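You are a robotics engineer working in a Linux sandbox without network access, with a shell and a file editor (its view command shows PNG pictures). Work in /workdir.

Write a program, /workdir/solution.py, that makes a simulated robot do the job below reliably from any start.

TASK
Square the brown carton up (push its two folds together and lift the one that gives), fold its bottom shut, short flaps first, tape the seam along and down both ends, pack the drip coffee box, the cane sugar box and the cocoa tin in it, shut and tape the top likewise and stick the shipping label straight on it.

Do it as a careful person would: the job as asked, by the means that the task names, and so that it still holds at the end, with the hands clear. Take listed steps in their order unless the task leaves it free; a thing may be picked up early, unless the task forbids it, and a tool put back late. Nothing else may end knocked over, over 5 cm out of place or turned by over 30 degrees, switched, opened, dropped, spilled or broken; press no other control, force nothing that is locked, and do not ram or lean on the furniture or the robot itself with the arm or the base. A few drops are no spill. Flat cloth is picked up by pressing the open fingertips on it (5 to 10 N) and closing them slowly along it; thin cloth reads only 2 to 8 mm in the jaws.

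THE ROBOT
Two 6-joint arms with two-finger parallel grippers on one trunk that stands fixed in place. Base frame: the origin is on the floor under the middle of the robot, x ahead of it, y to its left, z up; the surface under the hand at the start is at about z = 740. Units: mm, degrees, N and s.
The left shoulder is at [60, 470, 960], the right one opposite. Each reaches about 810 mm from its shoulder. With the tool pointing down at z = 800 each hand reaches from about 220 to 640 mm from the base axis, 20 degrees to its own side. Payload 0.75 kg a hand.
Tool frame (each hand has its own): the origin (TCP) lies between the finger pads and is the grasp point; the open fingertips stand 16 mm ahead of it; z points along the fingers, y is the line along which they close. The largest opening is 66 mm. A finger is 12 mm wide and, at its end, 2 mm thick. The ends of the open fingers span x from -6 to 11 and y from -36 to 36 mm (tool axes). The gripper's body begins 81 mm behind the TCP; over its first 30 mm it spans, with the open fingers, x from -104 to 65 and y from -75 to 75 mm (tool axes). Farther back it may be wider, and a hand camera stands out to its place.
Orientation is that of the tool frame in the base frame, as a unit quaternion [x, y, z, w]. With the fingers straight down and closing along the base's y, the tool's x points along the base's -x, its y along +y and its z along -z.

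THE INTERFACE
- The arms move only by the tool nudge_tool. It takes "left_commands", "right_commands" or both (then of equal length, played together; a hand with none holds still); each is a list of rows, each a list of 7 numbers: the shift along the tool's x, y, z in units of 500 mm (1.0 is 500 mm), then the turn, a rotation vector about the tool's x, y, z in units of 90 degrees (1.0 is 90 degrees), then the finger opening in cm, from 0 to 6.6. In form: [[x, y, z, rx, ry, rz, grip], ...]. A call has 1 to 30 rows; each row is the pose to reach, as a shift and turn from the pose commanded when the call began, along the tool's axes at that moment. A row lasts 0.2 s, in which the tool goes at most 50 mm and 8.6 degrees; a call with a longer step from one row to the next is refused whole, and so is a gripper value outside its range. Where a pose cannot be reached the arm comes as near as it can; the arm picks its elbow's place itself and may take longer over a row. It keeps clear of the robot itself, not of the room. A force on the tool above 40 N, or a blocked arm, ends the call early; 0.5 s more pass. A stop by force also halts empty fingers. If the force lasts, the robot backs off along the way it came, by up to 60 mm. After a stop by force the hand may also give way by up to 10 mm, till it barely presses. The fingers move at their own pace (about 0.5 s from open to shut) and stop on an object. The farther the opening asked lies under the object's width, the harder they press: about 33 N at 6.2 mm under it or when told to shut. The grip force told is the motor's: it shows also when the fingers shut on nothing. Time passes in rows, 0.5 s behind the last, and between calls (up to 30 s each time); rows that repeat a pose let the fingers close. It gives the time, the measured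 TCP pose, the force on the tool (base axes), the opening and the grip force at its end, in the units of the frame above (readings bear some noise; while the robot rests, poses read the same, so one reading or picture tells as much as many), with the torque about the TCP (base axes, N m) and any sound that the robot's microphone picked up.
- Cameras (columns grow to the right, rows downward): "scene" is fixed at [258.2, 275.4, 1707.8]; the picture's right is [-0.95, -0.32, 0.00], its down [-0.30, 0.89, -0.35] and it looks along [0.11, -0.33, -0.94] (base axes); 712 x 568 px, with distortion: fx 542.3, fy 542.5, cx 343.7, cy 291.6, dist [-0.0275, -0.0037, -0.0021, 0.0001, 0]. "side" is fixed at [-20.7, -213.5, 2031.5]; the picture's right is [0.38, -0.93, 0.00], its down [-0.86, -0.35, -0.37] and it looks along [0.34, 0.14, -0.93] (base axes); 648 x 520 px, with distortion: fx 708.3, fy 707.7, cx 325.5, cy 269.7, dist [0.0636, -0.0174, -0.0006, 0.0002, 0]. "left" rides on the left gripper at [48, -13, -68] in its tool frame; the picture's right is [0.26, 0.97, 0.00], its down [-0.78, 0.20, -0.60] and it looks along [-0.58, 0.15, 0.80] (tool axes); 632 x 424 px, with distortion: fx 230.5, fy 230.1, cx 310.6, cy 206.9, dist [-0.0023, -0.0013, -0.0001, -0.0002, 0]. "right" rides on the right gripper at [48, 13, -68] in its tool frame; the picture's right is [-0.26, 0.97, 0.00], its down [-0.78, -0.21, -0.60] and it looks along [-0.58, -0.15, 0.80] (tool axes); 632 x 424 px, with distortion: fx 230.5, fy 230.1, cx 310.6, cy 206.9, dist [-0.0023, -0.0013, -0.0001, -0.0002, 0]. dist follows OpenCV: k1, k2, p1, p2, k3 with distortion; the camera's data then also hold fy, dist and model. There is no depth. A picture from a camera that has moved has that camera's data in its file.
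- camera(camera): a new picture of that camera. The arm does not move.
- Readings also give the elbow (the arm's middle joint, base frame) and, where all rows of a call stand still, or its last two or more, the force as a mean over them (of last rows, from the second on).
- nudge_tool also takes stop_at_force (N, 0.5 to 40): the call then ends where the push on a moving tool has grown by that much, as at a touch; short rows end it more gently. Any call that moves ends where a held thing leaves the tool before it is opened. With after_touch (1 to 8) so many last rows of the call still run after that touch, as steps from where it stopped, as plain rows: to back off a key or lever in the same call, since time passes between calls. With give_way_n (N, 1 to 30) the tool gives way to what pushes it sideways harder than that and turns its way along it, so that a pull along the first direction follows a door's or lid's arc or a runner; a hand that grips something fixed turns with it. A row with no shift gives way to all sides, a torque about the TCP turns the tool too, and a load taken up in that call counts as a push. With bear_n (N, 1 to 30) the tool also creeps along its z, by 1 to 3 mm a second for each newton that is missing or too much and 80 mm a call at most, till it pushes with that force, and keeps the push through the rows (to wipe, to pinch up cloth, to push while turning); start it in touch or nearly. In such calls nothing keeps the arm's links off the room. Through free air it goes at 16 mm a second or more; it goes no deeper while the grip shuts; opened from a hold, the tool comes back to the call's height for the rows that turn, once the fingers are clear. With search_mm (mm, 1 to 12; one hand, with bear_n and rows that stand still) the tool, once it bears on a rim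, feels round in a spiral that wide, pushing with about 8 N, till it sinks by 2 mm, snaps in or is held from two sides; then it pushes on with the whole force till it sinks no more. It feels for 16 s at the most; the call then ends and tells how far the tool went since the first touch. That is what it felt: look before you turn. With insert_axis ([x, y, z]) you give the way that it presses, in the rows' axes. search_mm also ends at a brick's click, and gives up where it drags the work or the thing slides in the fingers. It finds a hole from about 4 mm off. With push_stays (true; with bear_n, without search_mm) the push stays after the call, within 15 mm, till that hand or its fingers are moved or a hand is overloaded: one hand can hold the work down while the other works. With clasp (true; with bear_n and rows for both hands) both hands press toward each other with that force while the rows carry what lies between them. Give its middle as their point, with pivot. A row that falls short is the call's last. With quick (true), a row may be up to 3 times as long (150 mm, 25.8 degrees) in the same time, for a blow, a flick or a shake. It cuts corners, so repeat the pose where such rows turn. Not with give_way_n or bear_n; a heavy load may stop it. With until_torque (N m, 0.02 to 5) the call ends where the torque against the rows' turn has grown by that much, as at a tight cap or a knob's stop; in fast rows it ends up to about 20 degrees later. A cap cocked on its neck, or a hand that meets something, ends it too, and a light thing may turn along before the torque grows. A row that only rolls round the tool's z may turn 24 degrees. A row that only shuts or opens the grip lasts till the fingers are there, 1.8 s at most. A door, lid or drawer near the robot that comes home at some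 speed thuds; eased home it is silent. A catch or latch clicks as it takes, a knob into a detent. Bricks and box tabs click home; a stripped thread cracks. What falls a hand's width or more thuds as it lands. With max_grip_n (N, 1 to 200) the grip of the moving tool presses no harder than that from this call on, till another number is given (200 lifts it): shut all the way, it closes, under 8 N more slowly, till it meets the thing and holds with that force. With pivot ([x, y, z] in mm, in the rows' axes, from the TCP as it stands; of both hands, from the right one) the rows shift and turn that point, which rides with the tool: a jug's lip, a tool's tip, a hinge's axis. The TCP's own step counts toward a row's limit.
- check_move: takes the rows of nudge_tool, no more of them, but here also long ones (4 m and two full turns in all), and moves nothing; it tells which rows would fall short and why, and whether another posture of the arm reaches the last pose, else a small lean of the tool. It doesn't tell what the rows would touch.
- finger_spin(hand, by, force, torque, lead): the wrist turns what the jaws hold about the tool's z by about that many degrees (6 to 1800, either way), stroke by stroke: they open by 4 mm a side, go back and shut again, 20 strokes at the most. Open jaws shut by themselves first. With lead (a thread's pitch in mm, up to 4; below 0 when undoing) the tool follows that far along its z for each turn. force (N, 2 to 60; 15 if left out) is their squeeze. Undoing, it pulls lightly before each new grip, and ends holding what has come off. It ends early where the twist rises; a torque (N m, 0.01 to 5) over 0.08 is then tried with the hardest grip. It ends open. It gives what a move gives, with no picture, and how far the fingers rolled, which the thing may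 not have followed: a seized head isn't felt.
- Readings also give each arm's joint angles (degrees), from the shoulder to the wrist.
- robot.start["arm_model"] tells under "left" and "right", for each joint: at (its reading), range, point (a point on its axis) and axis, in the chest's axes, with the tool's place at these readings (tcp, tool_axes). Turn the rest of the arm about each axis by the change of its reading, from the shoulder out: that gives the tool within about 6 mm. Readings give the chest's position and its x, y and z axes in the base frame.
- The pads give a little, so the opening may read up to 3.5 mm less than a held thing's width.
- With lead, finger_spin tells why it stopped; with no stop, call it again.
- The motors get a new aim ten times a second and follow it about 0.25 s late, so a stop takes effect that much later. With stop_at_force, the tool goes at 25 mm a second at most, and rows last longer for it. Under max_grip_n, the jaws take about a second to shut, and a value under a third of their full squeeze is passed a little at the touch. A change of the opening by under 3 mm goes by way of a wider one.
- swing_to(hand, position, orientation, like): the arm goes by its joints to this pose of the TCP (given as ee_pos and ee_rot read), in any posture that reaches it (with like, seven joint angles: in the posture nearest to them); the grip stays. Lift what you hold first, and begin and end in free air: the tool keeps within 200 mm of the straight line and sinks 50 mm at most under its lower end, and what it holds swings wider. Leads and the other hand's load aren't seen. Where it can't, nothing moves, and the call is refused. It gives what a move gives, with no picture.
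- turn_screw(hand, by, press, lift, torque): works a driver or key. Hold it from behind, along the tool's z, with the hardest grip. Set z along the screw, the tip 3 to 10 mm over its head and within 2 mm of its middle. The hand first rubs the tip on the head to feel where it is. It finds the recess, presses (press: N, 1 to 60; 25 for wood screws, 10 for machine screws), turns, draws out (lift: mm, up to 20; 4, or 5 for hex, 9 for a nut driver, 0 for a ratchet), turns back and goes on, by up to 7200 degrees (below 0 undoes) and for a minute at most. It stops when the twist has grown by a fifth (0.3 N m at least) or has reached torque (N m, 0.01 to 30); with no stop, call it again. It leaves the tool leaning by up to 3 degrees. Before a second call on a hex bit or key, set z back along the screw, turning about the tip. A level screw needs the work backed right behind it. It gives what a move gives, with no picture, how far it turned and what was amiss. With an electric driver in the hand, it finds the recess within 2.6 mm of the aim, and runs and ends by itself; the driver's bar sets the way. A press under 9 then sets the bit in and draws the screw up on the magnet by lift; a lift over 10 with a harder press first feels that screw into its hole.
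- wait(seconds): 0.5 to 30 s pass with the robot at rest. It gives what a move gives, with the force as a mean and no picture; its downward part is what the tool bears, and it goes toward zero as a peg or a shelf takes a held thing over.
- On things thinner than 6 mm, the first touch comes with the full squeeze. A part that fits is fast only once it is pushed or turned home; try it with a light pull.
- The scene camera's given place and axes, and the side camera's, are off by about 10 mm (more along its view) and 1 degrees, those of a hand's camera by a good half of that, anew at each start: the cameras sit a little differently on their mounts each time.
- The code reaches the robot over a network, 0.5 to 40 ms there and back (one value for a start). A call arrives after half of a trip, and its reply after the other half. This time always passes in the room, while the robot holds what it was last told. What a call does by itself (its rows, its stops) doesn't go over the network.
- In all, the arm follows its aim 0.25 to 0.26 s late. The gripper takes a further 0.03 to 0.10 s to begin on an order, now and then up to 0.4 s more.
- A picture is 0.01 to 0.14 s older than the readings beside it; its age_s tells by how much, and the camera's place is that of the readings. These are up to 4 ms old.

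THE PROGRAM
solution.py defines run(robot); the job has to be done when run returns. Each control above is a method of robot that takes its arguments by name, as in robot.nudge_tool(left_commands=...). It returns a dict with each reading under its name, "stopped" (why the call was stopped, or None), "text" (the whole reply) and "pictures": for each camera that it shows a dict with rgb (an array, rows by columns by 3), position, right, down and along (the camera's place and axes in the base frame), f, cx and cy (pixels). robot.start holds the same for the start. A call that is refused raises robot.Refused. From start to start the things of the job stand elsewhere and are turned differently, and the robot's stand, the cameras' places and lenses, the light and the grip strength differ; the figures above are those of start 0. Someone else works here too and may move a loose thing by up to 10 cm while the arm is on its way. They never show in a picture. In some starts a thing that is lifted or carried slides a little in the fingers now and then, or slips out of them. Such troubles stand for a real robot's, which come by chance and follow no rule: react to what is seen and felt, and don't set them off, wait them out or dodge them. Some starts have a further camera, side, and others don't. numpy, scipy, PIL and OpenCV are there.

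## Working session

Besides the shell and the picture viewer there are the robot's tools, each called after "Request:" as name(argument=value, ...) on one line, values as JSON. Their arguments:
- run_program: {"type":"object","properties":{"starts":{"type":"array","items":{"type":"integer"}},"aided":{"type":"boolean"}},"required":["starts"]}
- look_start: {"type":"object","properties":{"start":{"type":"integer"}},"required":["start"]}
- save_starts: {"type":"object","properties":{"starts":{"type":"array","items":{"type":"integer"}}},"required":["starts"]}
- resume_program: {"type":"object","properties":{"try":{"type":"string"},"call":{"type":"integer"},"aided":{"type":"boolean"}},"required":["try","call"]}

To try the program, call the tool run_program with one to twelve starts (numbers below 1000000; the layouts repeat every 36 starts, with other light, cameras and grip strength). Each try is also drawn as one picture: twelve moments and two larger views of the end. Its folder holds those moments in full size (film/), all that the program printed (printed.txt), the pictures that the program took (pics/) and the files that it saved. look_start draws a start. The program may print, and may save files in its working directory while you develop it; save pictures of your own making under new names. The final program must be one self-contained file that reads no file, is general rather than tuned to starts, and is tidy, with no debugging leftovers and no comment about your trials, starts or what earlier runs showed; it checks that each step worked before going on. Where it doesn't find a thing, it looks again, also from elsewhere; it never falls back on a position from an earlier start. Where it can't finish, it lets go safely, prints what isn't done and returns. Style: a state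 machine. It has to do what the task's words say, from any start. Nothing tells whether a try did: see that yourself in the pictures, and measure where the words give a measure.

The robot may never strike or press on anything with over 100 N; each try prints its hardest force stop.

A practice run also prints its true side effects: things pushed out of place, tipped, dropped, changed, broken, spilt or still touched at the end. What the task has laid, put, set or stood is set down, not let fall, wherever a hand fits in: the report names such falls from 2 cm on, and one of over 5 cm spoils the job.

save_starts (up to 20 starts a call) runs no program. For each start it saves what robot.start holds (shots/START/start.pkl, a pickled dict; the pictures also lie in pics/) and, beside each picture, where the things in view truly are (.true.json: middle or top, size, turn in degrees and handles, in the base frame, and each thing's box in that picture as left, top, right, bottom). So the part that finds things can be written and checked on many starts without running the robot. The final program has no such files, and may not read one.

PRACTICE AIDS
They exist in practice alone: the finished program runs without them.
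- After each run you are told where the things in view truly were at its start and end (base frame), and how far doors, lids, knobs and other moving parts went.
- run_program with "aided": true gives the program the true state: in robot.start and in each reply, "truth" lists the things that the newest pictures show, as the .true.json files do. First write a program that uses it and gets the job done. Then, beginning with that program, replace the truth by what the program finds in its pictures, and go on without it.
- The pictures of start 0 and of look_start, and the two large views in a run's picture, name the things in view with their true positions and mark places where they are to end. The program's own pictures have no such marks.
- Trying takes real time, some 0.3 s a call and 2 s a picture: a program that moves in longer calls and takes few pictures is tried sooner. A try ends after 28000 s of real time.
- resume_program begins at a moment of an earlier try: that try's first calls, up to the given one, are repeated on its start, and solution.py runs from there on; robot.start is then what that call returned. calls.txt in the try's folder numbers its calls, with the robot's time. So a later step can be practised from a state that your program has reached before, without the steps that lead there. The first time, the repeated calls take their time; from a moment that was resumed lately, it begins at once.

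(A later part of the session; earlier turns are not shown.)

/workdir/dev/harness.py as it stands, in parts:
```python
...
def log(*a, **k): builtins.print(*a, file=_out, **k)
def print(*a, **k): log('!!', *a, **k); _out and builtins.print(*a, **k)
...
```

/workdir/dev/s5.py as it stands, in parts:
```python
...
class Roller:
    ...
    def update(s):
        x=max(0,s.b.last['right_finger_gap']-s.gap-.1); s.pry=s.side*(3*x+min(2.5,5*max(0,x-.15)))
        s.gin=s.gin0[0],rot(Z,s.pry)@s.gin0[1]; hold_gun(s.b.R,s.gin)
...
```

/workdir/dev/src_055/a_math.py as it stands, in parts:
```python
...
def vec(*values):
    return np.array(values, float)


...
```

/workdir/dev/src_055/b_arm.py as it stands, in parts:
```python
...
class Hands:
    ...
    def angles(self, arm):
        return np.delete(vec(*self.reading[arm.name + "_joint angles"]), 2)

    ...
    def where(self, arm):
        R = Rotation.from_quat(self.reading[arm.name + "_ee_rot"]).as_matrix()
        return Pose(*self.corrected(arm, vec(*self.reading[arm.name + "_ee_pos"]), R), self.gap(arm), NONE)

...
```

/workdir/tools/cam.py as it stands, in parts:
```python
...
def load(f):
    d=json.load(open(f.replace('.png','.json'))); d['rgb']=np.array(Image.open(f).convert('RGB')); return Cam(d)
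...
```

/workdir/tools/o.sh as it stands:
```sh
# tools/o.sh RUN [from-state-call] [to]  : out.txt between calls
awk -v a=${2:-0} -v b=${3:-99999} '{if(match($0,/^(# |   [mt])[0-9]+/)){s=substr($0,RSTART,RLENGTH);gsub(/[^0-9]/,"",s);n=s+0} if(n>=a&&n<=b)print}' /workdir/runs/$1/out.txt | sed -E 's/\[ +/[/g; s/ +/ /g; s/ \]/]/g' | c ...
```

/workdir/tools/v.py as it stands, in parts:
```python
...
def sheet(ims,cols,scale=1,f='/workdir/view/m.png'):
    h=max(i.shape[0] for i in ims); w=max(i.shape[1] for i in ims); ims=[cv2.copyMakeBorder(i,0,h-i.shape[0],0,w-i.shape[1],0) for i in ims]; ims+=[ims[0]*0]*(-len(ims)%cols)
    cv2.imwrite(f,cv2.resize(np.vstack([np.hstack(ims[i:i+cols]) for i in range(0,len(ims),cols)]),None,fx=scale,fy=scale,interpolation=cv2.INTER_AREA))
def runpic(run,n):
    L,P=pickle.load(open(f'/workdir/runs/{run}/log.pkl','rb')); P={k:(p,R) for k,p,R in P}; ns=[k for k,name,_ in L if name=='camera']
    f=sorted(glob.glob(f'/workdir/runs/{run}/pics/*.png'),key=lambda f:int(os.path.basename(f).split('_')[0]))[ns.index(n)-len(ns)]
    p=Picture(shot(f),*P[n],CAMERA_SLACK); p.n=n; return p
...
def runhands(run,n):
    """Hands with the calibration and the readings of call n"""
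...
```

```bash
cd /workdir && for s in 84 3 22 2; do echo "== $s"; W=200 tools/o.sh 056_start$s | grep -E '^ (t[0-9]|fit)' | awk '/fit/{if(prev)printf "%s | ", prev; printf "%s %s %s %s %s %s %s", $2,$4,$5,$6,$7,$8,""; getline; if($0~/fit/){print ""; printf "   %s %s %s %s %s %s",$2,$4,$5,$6,$7,$8; getline}; print " -> v",$6,"psi",$8; prev=""; next} {prev="v " $6 " psi " $8}' | tail -n +2; done
```

```text
== 84
   [47] 0.97 [428.4 -117.1 -90.3]  -> v 5.2 psi -1.1]
v 11 psi 143 | [209] 0.53 [-0.1 -0.2 3.5 1.1]  -> v -2 psi 168
v 1 psi 96 | [226] 0.47 [-1.7 0. -3.9 -0.2]  -> v 13 psi 96
v 8 psi 23 | [253] 0.42 [-1.6 1. 0.4 0.9]  -> v 10 psi 25
v 9 psi 69 | [328] 0.47 [-3.5 5.4 0. -0.2]  -> v 12 psi 144
[333] 0.50 [-0.3 -0.6 4.2 0.4]  -> v -2 psi 169
v -1 psi 97 | [349] 0.42 [-1.3 0. -2. -0.1]  -> v 6 psi 96
v 5 psi 24 | [372] 0.47 [-1.2 -0.2 0.8 -0.1]  -> v 3 psi 26
v 8 psi 69 | [569] 0.48 [-1.9 4.2 0.2 -0.9]  -> v 8 psi 144
[574] 0.50 [-0.6 -0.1 3.4 1.2]  -> v -7 psi 145
v 14 psi 100 | [589] 0.49 [-2.8 -0. 2.4 0.2]  -> v 7 psi 96
v -5 psi 38 | [680] 0.28 [-2.4 6.4 -0.2 -0.5]  -> v 8 psi 143
[685] 0.50 [-0.2 -3.1 2.4 0.7]  -> v -4 psi 145
v 15 psi 103 | [700] 0.43 [-3.6 0. 1.9 -0.4]  -> v 11 psi 97
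== 3
   [47] 0.98 [446.3 -125.8 -89.5]  -> v 3.6 psi -0.2]
v 14 psi 145 | [208] 0.64 [-1.4 -1.1 4.6 0.4]  -> v 1 psi 170
v -2 psi 96 | [222] 0.45 [-1.2 0.5 -5.7 -1.7]  -> v 18 psi 97
v 16 psi 98 | [231] 0.48 [-1.1 -0.9 0.1 -2.2]  -> v 14 psi 98
v 7 psi 24 | [254] 0.61 [0.1 -0.6 1.9 0.5]  -> v 0 psi 24
v -0 psi 69 | [451] 0.80 [-2.1 -1.7 -0.1 -0.6]  -> v 7 psi 144
[456] 0.44 [-1.1 -0.2 2. 0.5]  -> v -0 psi 146
v 9 psi 102 | [471] 0.74 [-2.8 -1.5 -1.8 -0.3]  -> v 12 psi 97
v 7 psi 23 | [496] 0.76 [-1.4 0.6 2.2 0.4]  -> v -0 psi 24
== 22
   [46] 0.97 [494.9 -173.5 -91.6]  -> v -2.5 psi -0.5]
v -0 psi 144 | [204] 0.46 [-0.7 0.1 0.4 0.2]  -> v -0 psi 169
v 2 psi 97 | [219] 0.54 [-1.3 -0.7 -3.2 -0.9]  -> v 11 psi 97
v 14 psi 23 | [241] 0.51 [-0.6 -0.8 2.2 1.]  -> v 7 psi 24
== 2
   [47] 0.98 [340.6 -238.2 -93.2]  -> v 5.1 psi -0.4]
v 13 psi 143 | [221] 0.38 [-1.2 -0.4 3.5 0.4]  -> v 2 psi 169
v 6 psi 97 | [236] 0.51 [-1.8 -1.1 -3.5 -0.8]  -> v 14 psi 97
v 17 psi 24 | [260] 0.33 [-2.6 -1.5 1.8 0.2]  -> v 5 psi 24
```

```bash
cd /workdir && cat tools/v.py | head -60; ls runs/056_start84/see_02*
```

```text
import json,glob,pickle,sys,time,os
from PIL import Image
for f in sorted(glob.glob('/workdir/src/[a-h]_*.py')): exec(open(f).read())
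np.set_printoptions(precision=1,suppress=True,linewidth=170)
sys.path.insert(0,'/workdir/tools'); from layout import things
def shot(f):
    d=json.load(open(f.replace('.png','.json'))); d['rgb']=np.array(Image.open(f).convert('RGB')); return d
def pic(f,slack=LOOSE_CAMERA_SLACK):
    d=shot(f); u,_,vt=np.linalg.svd(np.column_stack([d['right'],d['down'],d['along']])); return Picture(d,vec(*d['position']),u@vt,slack)
def draw(p,shape,s,k=0,col=(0,255,0),im=None):
    im=np.clip(p.rgb-4,0,255).astype('u1')[...,::-1].copy() if im is None else im
    for q in p.silhouette(shape.hulls(s.x),None if s.nudges is None else s.nudges[k]): cv2.polylines(im,[(np.clip(q,-2000,2000)*16).round().astype('i4')],True,col,1,cv2.LINE_AA,4)
    return im
def sheet(ims,cols,scale=1,f='/workdir/view/m.png'):
    h=max(i.shape[0] for i in ims); w=max(i.shape[1] for i in ims); ims=[cv2.copyMakeBorder(i,0,h-i.shape[0],0,w-i.shape[1],0) for i in ims]; ims+=[ims[0]*0]*(-len(ims)%cols)
    cv2.imwrite(f,cv2.resize(np.vstack([np.hstack(ims[i:i+cols]) for i in range(0,len(ims),cols)]),None,fx=scale,fy=scale,interpolation=cv2.INTER_AREA))
def runpic(run,n):
    L,P=pickle.load(open(f'/workdir/runs/{run}/log.pkl','rb')); P={k:(p,R) for k,p,R in P}; ns=[k for k,name,_ in L if name=='camera']
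    f=sorted(glob.glob(f'/workdir/runs/{run}/pics/*.png'),key=lambda f:int(os.path.basename(f).split('_')[0]))[ns.index(n)-len(ns)]
    p=Picture(shot(f),*P[n],CAMERA_SLACK); p.n=n; return p
def truth(run,n):
    T={}
    for k,_,r in pickle.load(open(f'/workdir/runs/{run}/log.pkl','rb'))[0]:
        t=r.get('truth') or []; t=t['things'] if isinstance(t,dict) else t
        if k<=n: T.update({x['name']:x for x in t})
    return T
def runhands(run,n):
    """Hands with the calibration and the readings of call n"""
    L=pickle.load(open(f'/workdir/runs/{run}/log.pkl','rb'))[0]; r={}
    for k,_,x in L:
        if k<=n: r.update(x)
    h=Hands(type('R',(),dict(start=r))); f=sorted(glob.glob(f'/workdir/runs/{run}/state_*.pkl'),key=os.path.getmtime)[-1]
    for a,b in zip(h.arms,pickle.load(open(f,'rb'))[0][2]['hands'][1]): a.zero,a.mount=b[2]['zero'],b[2]['mount']
    return h
runs/056_start84/see_0204.jpg
runs/056_start84/see_0209.jpg
runs/056_start84/see_0226.jpg
runs/056_start84/see_0253.jpg
runs/056_start84/see_0279.jpg
runs/056_start84/see_0284.jpg
```

```bash
cd /workdir && python3 - <<'E'
exec(open('tools/v.py').read())
ims=[cv2.imread(f'runs/056_start{s}/see_{n:04d}.jpg') for s,n in ((84,204),(84,209),(84,226),(84,253),(3,208),(3,222))]
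sheet(ims,2,1)
E
```

```text
(no output)
```

View /workdir/view/m.png

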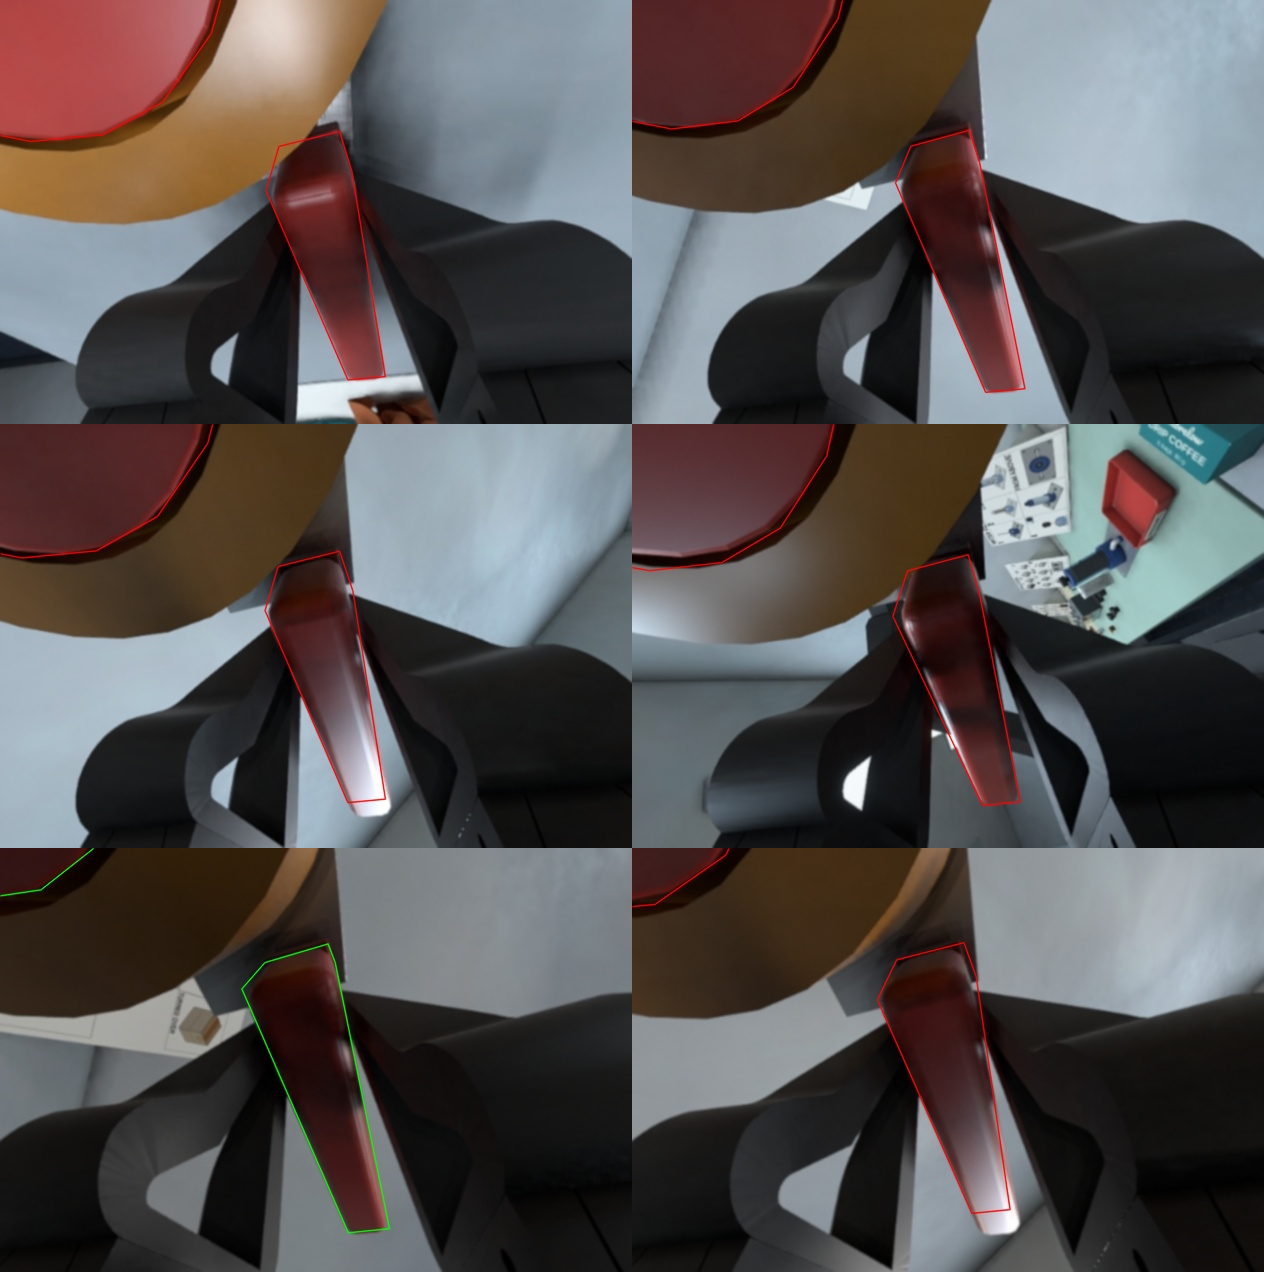

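```bash
cd /workdir && cat > tools/gunturn.py <<'E'
exec(open('/workdir/tools/v.py').read())
def series(run):
    L=pickle.load(open(f'/workdir/runs/{run}/log.pkl','rb'))[0]; h=runhands(run,50); out=[]
    for n,name,r in L:
        h.reading.update(r); t=r.get('truth') or []; t=t['things'] if isinstance(t,dict) else t
        g=[x for x in t if x['name']=='red tape gun']
        if g and 15<h.gap(h.right)<30 and name!='camera':
            g=g[0]; w=h.where(h.right); c,hd=(vec(*g['centre'])-w.p)@w.R,(vec(*g['handles'][0])-w.p)@w.R
            d=c-hd; out.append((n,np.degrees(np.arctan2(d[2],d[0])),np.degrees(np.arctan2(d[1],d[0])),hd,h.gap(h.right),h.angles(h.right)))
    return out
if __name__=='__main__':
    for run in sys.argv[1:]:
        print(run); last=0
        for n,a,b,hd,gap,q in series(run):
            if n-last>=4: print(' ',n,'%.1f %.1f'%(a,b),hd.round().astype(int),'%.1f'%gap,q.round().astype(int)); last=n
E
python3 tools/gunturn.py 056_start84 | awk 'NR<20 || ($1>556 && $1<612)'; python3 tools/gunturn.py 056_start3 | awk '$1>440'
```

```text
056_start84
  201 0.2 -5.6 [-40  -1  -6] 22.8 [ -2  24 121  -2  33 157]
  205 2.9 -10.9 [-43  -2  -8] 21.8 [  1  30 152  -2 -74  85]
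  210 3.5 -11.0 [-44  -4 -10] 21.8 [  2  41 115 -43 -72  90]
  214 3.4 -10.7 [-45  -4 -10] 21.8 [  6  40 119 -38 -73  88]
  218 3.4 -11.2 [-46  -4 -10] 21.8 [  6  34 120 -38 -69  90]
  222 3.8 -11.2 [-45  -4 -10] 21.8 [  8  28 121 -40 -66  94]
  227 3.0 -11.5 [-40  -6  -7] 21.8 [ 36  -5 121  -2 -28   2]
  231 2.9 -10.6 [-38  -7  -7] 21.8 [ 43  -4 121  13 -30 -15]
  235 2.6 -10.6 [-38  -6  -7] 21.8 [ 54  -1 118  34 -34 -37]
  239 2.7 -9.9 [-38  -6  -7] 21.8 [ 64   2 113  49 -38 -61]
  243 0.6 -11.7 [-36  -3  -4] 21.8 [  86   30   84   70  -55 -118]
  247 -0.3 -12.5 [-36  -3  -3] 21.8 [  88   34   78   72  -57 -120]
  251 0.2 -10.8 [-35  -4  -3] 21.8 [  92   48   61   76  -60 -138]
  255 -0.2 -4.5 [-34  -7  -3] 23.3 [  91   48   63   75  -60 -140]
  259 -2.8 1.6 [-33 -11  -2] 24.7 [  91   47   69   72  -60 -135]
  263 -1.6 4.4 [-33 -14  -3] 25.4 [  88   38   81   68  -59 -117]
  267 0.2 3.6 [-33 -17  -3] 25.5 [  86   25   71   84  -52 -121]
  271 8.4 -11.1 [-35  -2 -10] 21.9 [  0  13 152  -3 -58  86]
  566 0.2 -10.7 [-41   3  -6] 21.7 [  0  26 117  -2  35 156]
  570 2.9 -10.8 [-43  -2  -8] 21.7 [  1  30 152  -2 -73  85]
  575 2.7 -10.8 [-43  -4  -9] 21.7 [ 11  38 120 -30 -68  62]
  579 3.7 -14.7 [-43  -1  -9] 22.5 [ 16  38 122 -25 -70  63]
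  583 2.9 -16.1 [-44   1  -9] 23.2 [ 13  43 119 -27 -74  85]
  587 7.6 -11.8 [-38  -5 -10] 21.9 [ 42   6 122  13 -36  -5]
  591 7.6 -11.3 [-37  -5 -11] 21.9 [ 42   6 122  14 -34  -9]
  595 7.4 -10.6 [-38  -6 -10] 21.9 [ 59  11 114  44 -39 -41]
  599 7.1 -10.8 [-37  -5  -9] 21.9 [ 68  15 107  58 -44 -63]
  603 5.5 -12.2 [-36  -3  -7] 21.9 [  87   48   62   80  -61 -125]
  607 4.9 -11.9 [-36  -4  -6] 21.9 [  88   53   53   83  -62 -130]
  611 5.1 -10.3 [-35  -5  -5] 21.9 [  92   49   48   91  -64 -142]
  448 0.2 -9.2 [-54  -1  -3] 21.9 [ -7  37  94   0  51 142]
  452 2.7 -10.2 [-46  -3 -14] 21.9 [  0  29 152   0 -70  84]
  457 2.6 -10.3 [-43   1 -13] 21.9 [ 10  38 120 -26 -66  60]
  461 2.3 -13.8 [-42   3 -12] 22.5 [ 15  38 122 -21 -68  62]
  465 2.6 -16.5 [-42   6 -13] 22.9 [ 12  43 120 -24 -71  82]
  469 4.4 -11.4 [-40   1 -12] 21.8 [ 41   6 124  13 -35  -2]
  473 3.7 -11.0 [-40   0 -12] 21.8 [ 42   8 125  12 -41  -6]
  477 2.8 -10.6 [-40   0 -10] 21.8 [ 56  10 120  34 -43 -31]
  481 3.9 -10.5 [-40   0 -11] 21.8 [ 59  11 118  38 -43 -34]
  485 2.3 -11.5 [-39   2  -7] 21.8 [  83   36   84   68  -53 -102]
  489 1.8 -13.0 [-38   4  -6] 21.9 [  87   47   66   74  -55 -120]
  493 1.1 -11.4 [-38   3  -5] 21.8 [  89   52   58   78  -55 -123]
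  497 0.0 -9.1 [-38   2  -3] 22.1 [  90   68   36   83  -58 -146]
  501 0.9 -1.4 [-37  -3  -4] 23.8 [  91   68   36   82  -59 -152]
  505 0.6 2.4 [-34  -6  -4] 25.1 [  90   66   44   79  -59 -143]
  509 0.7 5.4 [-33  -8  -4] 26.2 [  90   59   49   80  -58 -132]
  513 1.4 5.3 [-34  -9  -6] 26.2 [  86   36   64   86  -52 -120]
  517 -0.0 -9.8 [-45  -4  -3] 21.7 [ -5  37  94   0  51 126]
```

```bash
cd /workdir && W=140 tools/o.sh 056_start3 277 293; W=140 tools/o.sh 056_start3 212 226 | grep '^ t';  W=140 tools/o.sh 056_start84 396 412; python3 - <<'E'
exec(open('tools/v.py').read())
ims=[]
for run,ns in (('056_start3',(289,292,293)),('056_start84',(408,411,412))):
    L=pickle.load(open(f'runs/{run}/log.pkl','rb'))[0]
    cams=[k for k,name,_ in L if name=='camera' and ns[0]-4<=k<=ns[-1]][-2:]
    print(cams)
    for n in cams: p=runpic(run,n); ims.append(np.clip(p.rgb-4,0,255).astype('u1')[...,::-1])
sheet(ims,2,1)
E
```

```text
 m277 r [512 -530 877] e[2 -3 5] F[0 0 -3] g46 
# 277 check_tape t=412 real=754
 m279 l [282 68 1157] e[-2 -2 -1] F[-3 5 -4] g66 
 m284 r [270 -177 1157] e[1 0 0] F[-1 -1 -2] g66 
 find [281, 286] card q 0.98 [371.7 -57.4 -58.1 -0.4 90. 90. 90. 120.8 -1.2 -0.4 -1.3 -1.5] 0.4s
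 = carton [371.7 -57.4 -58.3] flaps [90 90 90 121] err [5.5 4.2] 0.5 z 866 
 = tape 40 39 39 9 53 54 54 53 54 55 53 51 60 45 42
# 293 turn_over t=430 real=787
 enter 293 left room 6 option [0] [43 9 128 -78 -41 -78]
 enter 296 right room 5 option [0] [14 31 89 63 82 -142]
 find [298] card q 0.97 [372.2 -55.2 -58.4 0.2 90. 90. 90. 120.8 -1.2 -0.2 0.2 -1.5] 0.2s
 t212 true -121 -45 v -2 psi 170 est -120 -47 want -120 -48 170 4 -1 gap 21.7
 t213 true -120 -38 v -3 psi 170 est -120 -40 want -120 -40 170 4 -1 gap 21.7
 t214 true -120 -31 v -3 psi 170 est -121 -32 want -120 -32 170 4 -1 gap 21.7 rip
 t215 true -120 -25 v -2 psi 170 est -120 -23 want -120 -24 170 4 -1 gap 21.7
 t216 true -120 -17 v -2 psi 170 est -121 -16 want -120 -16 170 4 -1 gap 21.7 rip
 t217 true -121 -7 v -3 psi 170 est -121 -8 want -120 -8 170 4 -1 gap 21.7
 t218 true -112 6 v -4 psi 170 est -113 6 want -120 0 170 4 -1 gap 21.7
 t219 true -110 22 v -3 psi 170 est -111 26 want -114 24 170 0 0 gap 21.7
 t220 true -100 18 v -2 psi 96 est -96 23 want -97 24 98 0 0 gap 21.7
 t223 true -98 16 v 18 psi 97 est -95 20 want -97 19 98 0 0 gap 21.7
 t224 true -96 13 v 19 psi 98 est -96 17 want -97 12 98 0 4 gap 21.7
 t225 true -97 13 v 15 psi 98 est -96 12 want -97 12 98 0 4 gap 21.7
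 t226 true -76 14 v 15 psi 90 est -77 13 want -77 12 90 0 5 gap 21.7
 m396 r [423 -480 879] e[2 -1 4] F[0 0 -3] g46 
# 396 check_tape t=584 real=1136
 m398 l [285 77 1158] e[0 0 0] F[-2 3 -3] g66 
 m403 r [273 -167 1158] e[0 1 0] F[-1 -2 -2] g66 
 find [400, 405] card q 0.97 [378.9 -49.5 -52.2 -0.5 90. 90. 90. 121. -2.2 -1.7 -3.1 -1.1] 0.3s
 = carton [378.9 -49.5 -52.4] flaps [90 90 90 121] err [-3.3 3.4] -0.3 z 866 
 = tape 23 20 23 10 50 51 52 51 51 51 51 48 35 29 23
# 412 turn_over t=602 real=1168
 enter 412 left room 3 option [0] [46 6 131 -67 -35 -83]
 enter 415 right room 5 option [0] [16 38 75 60 88 -138]
 find [417] card q 0.97 [380. -48.7 -52.4 -1.6 90. 90. 90. 121. 0.5 -1.7 -1.1 -0.8] 0.2s
[289, 293]
[408, 412]
```

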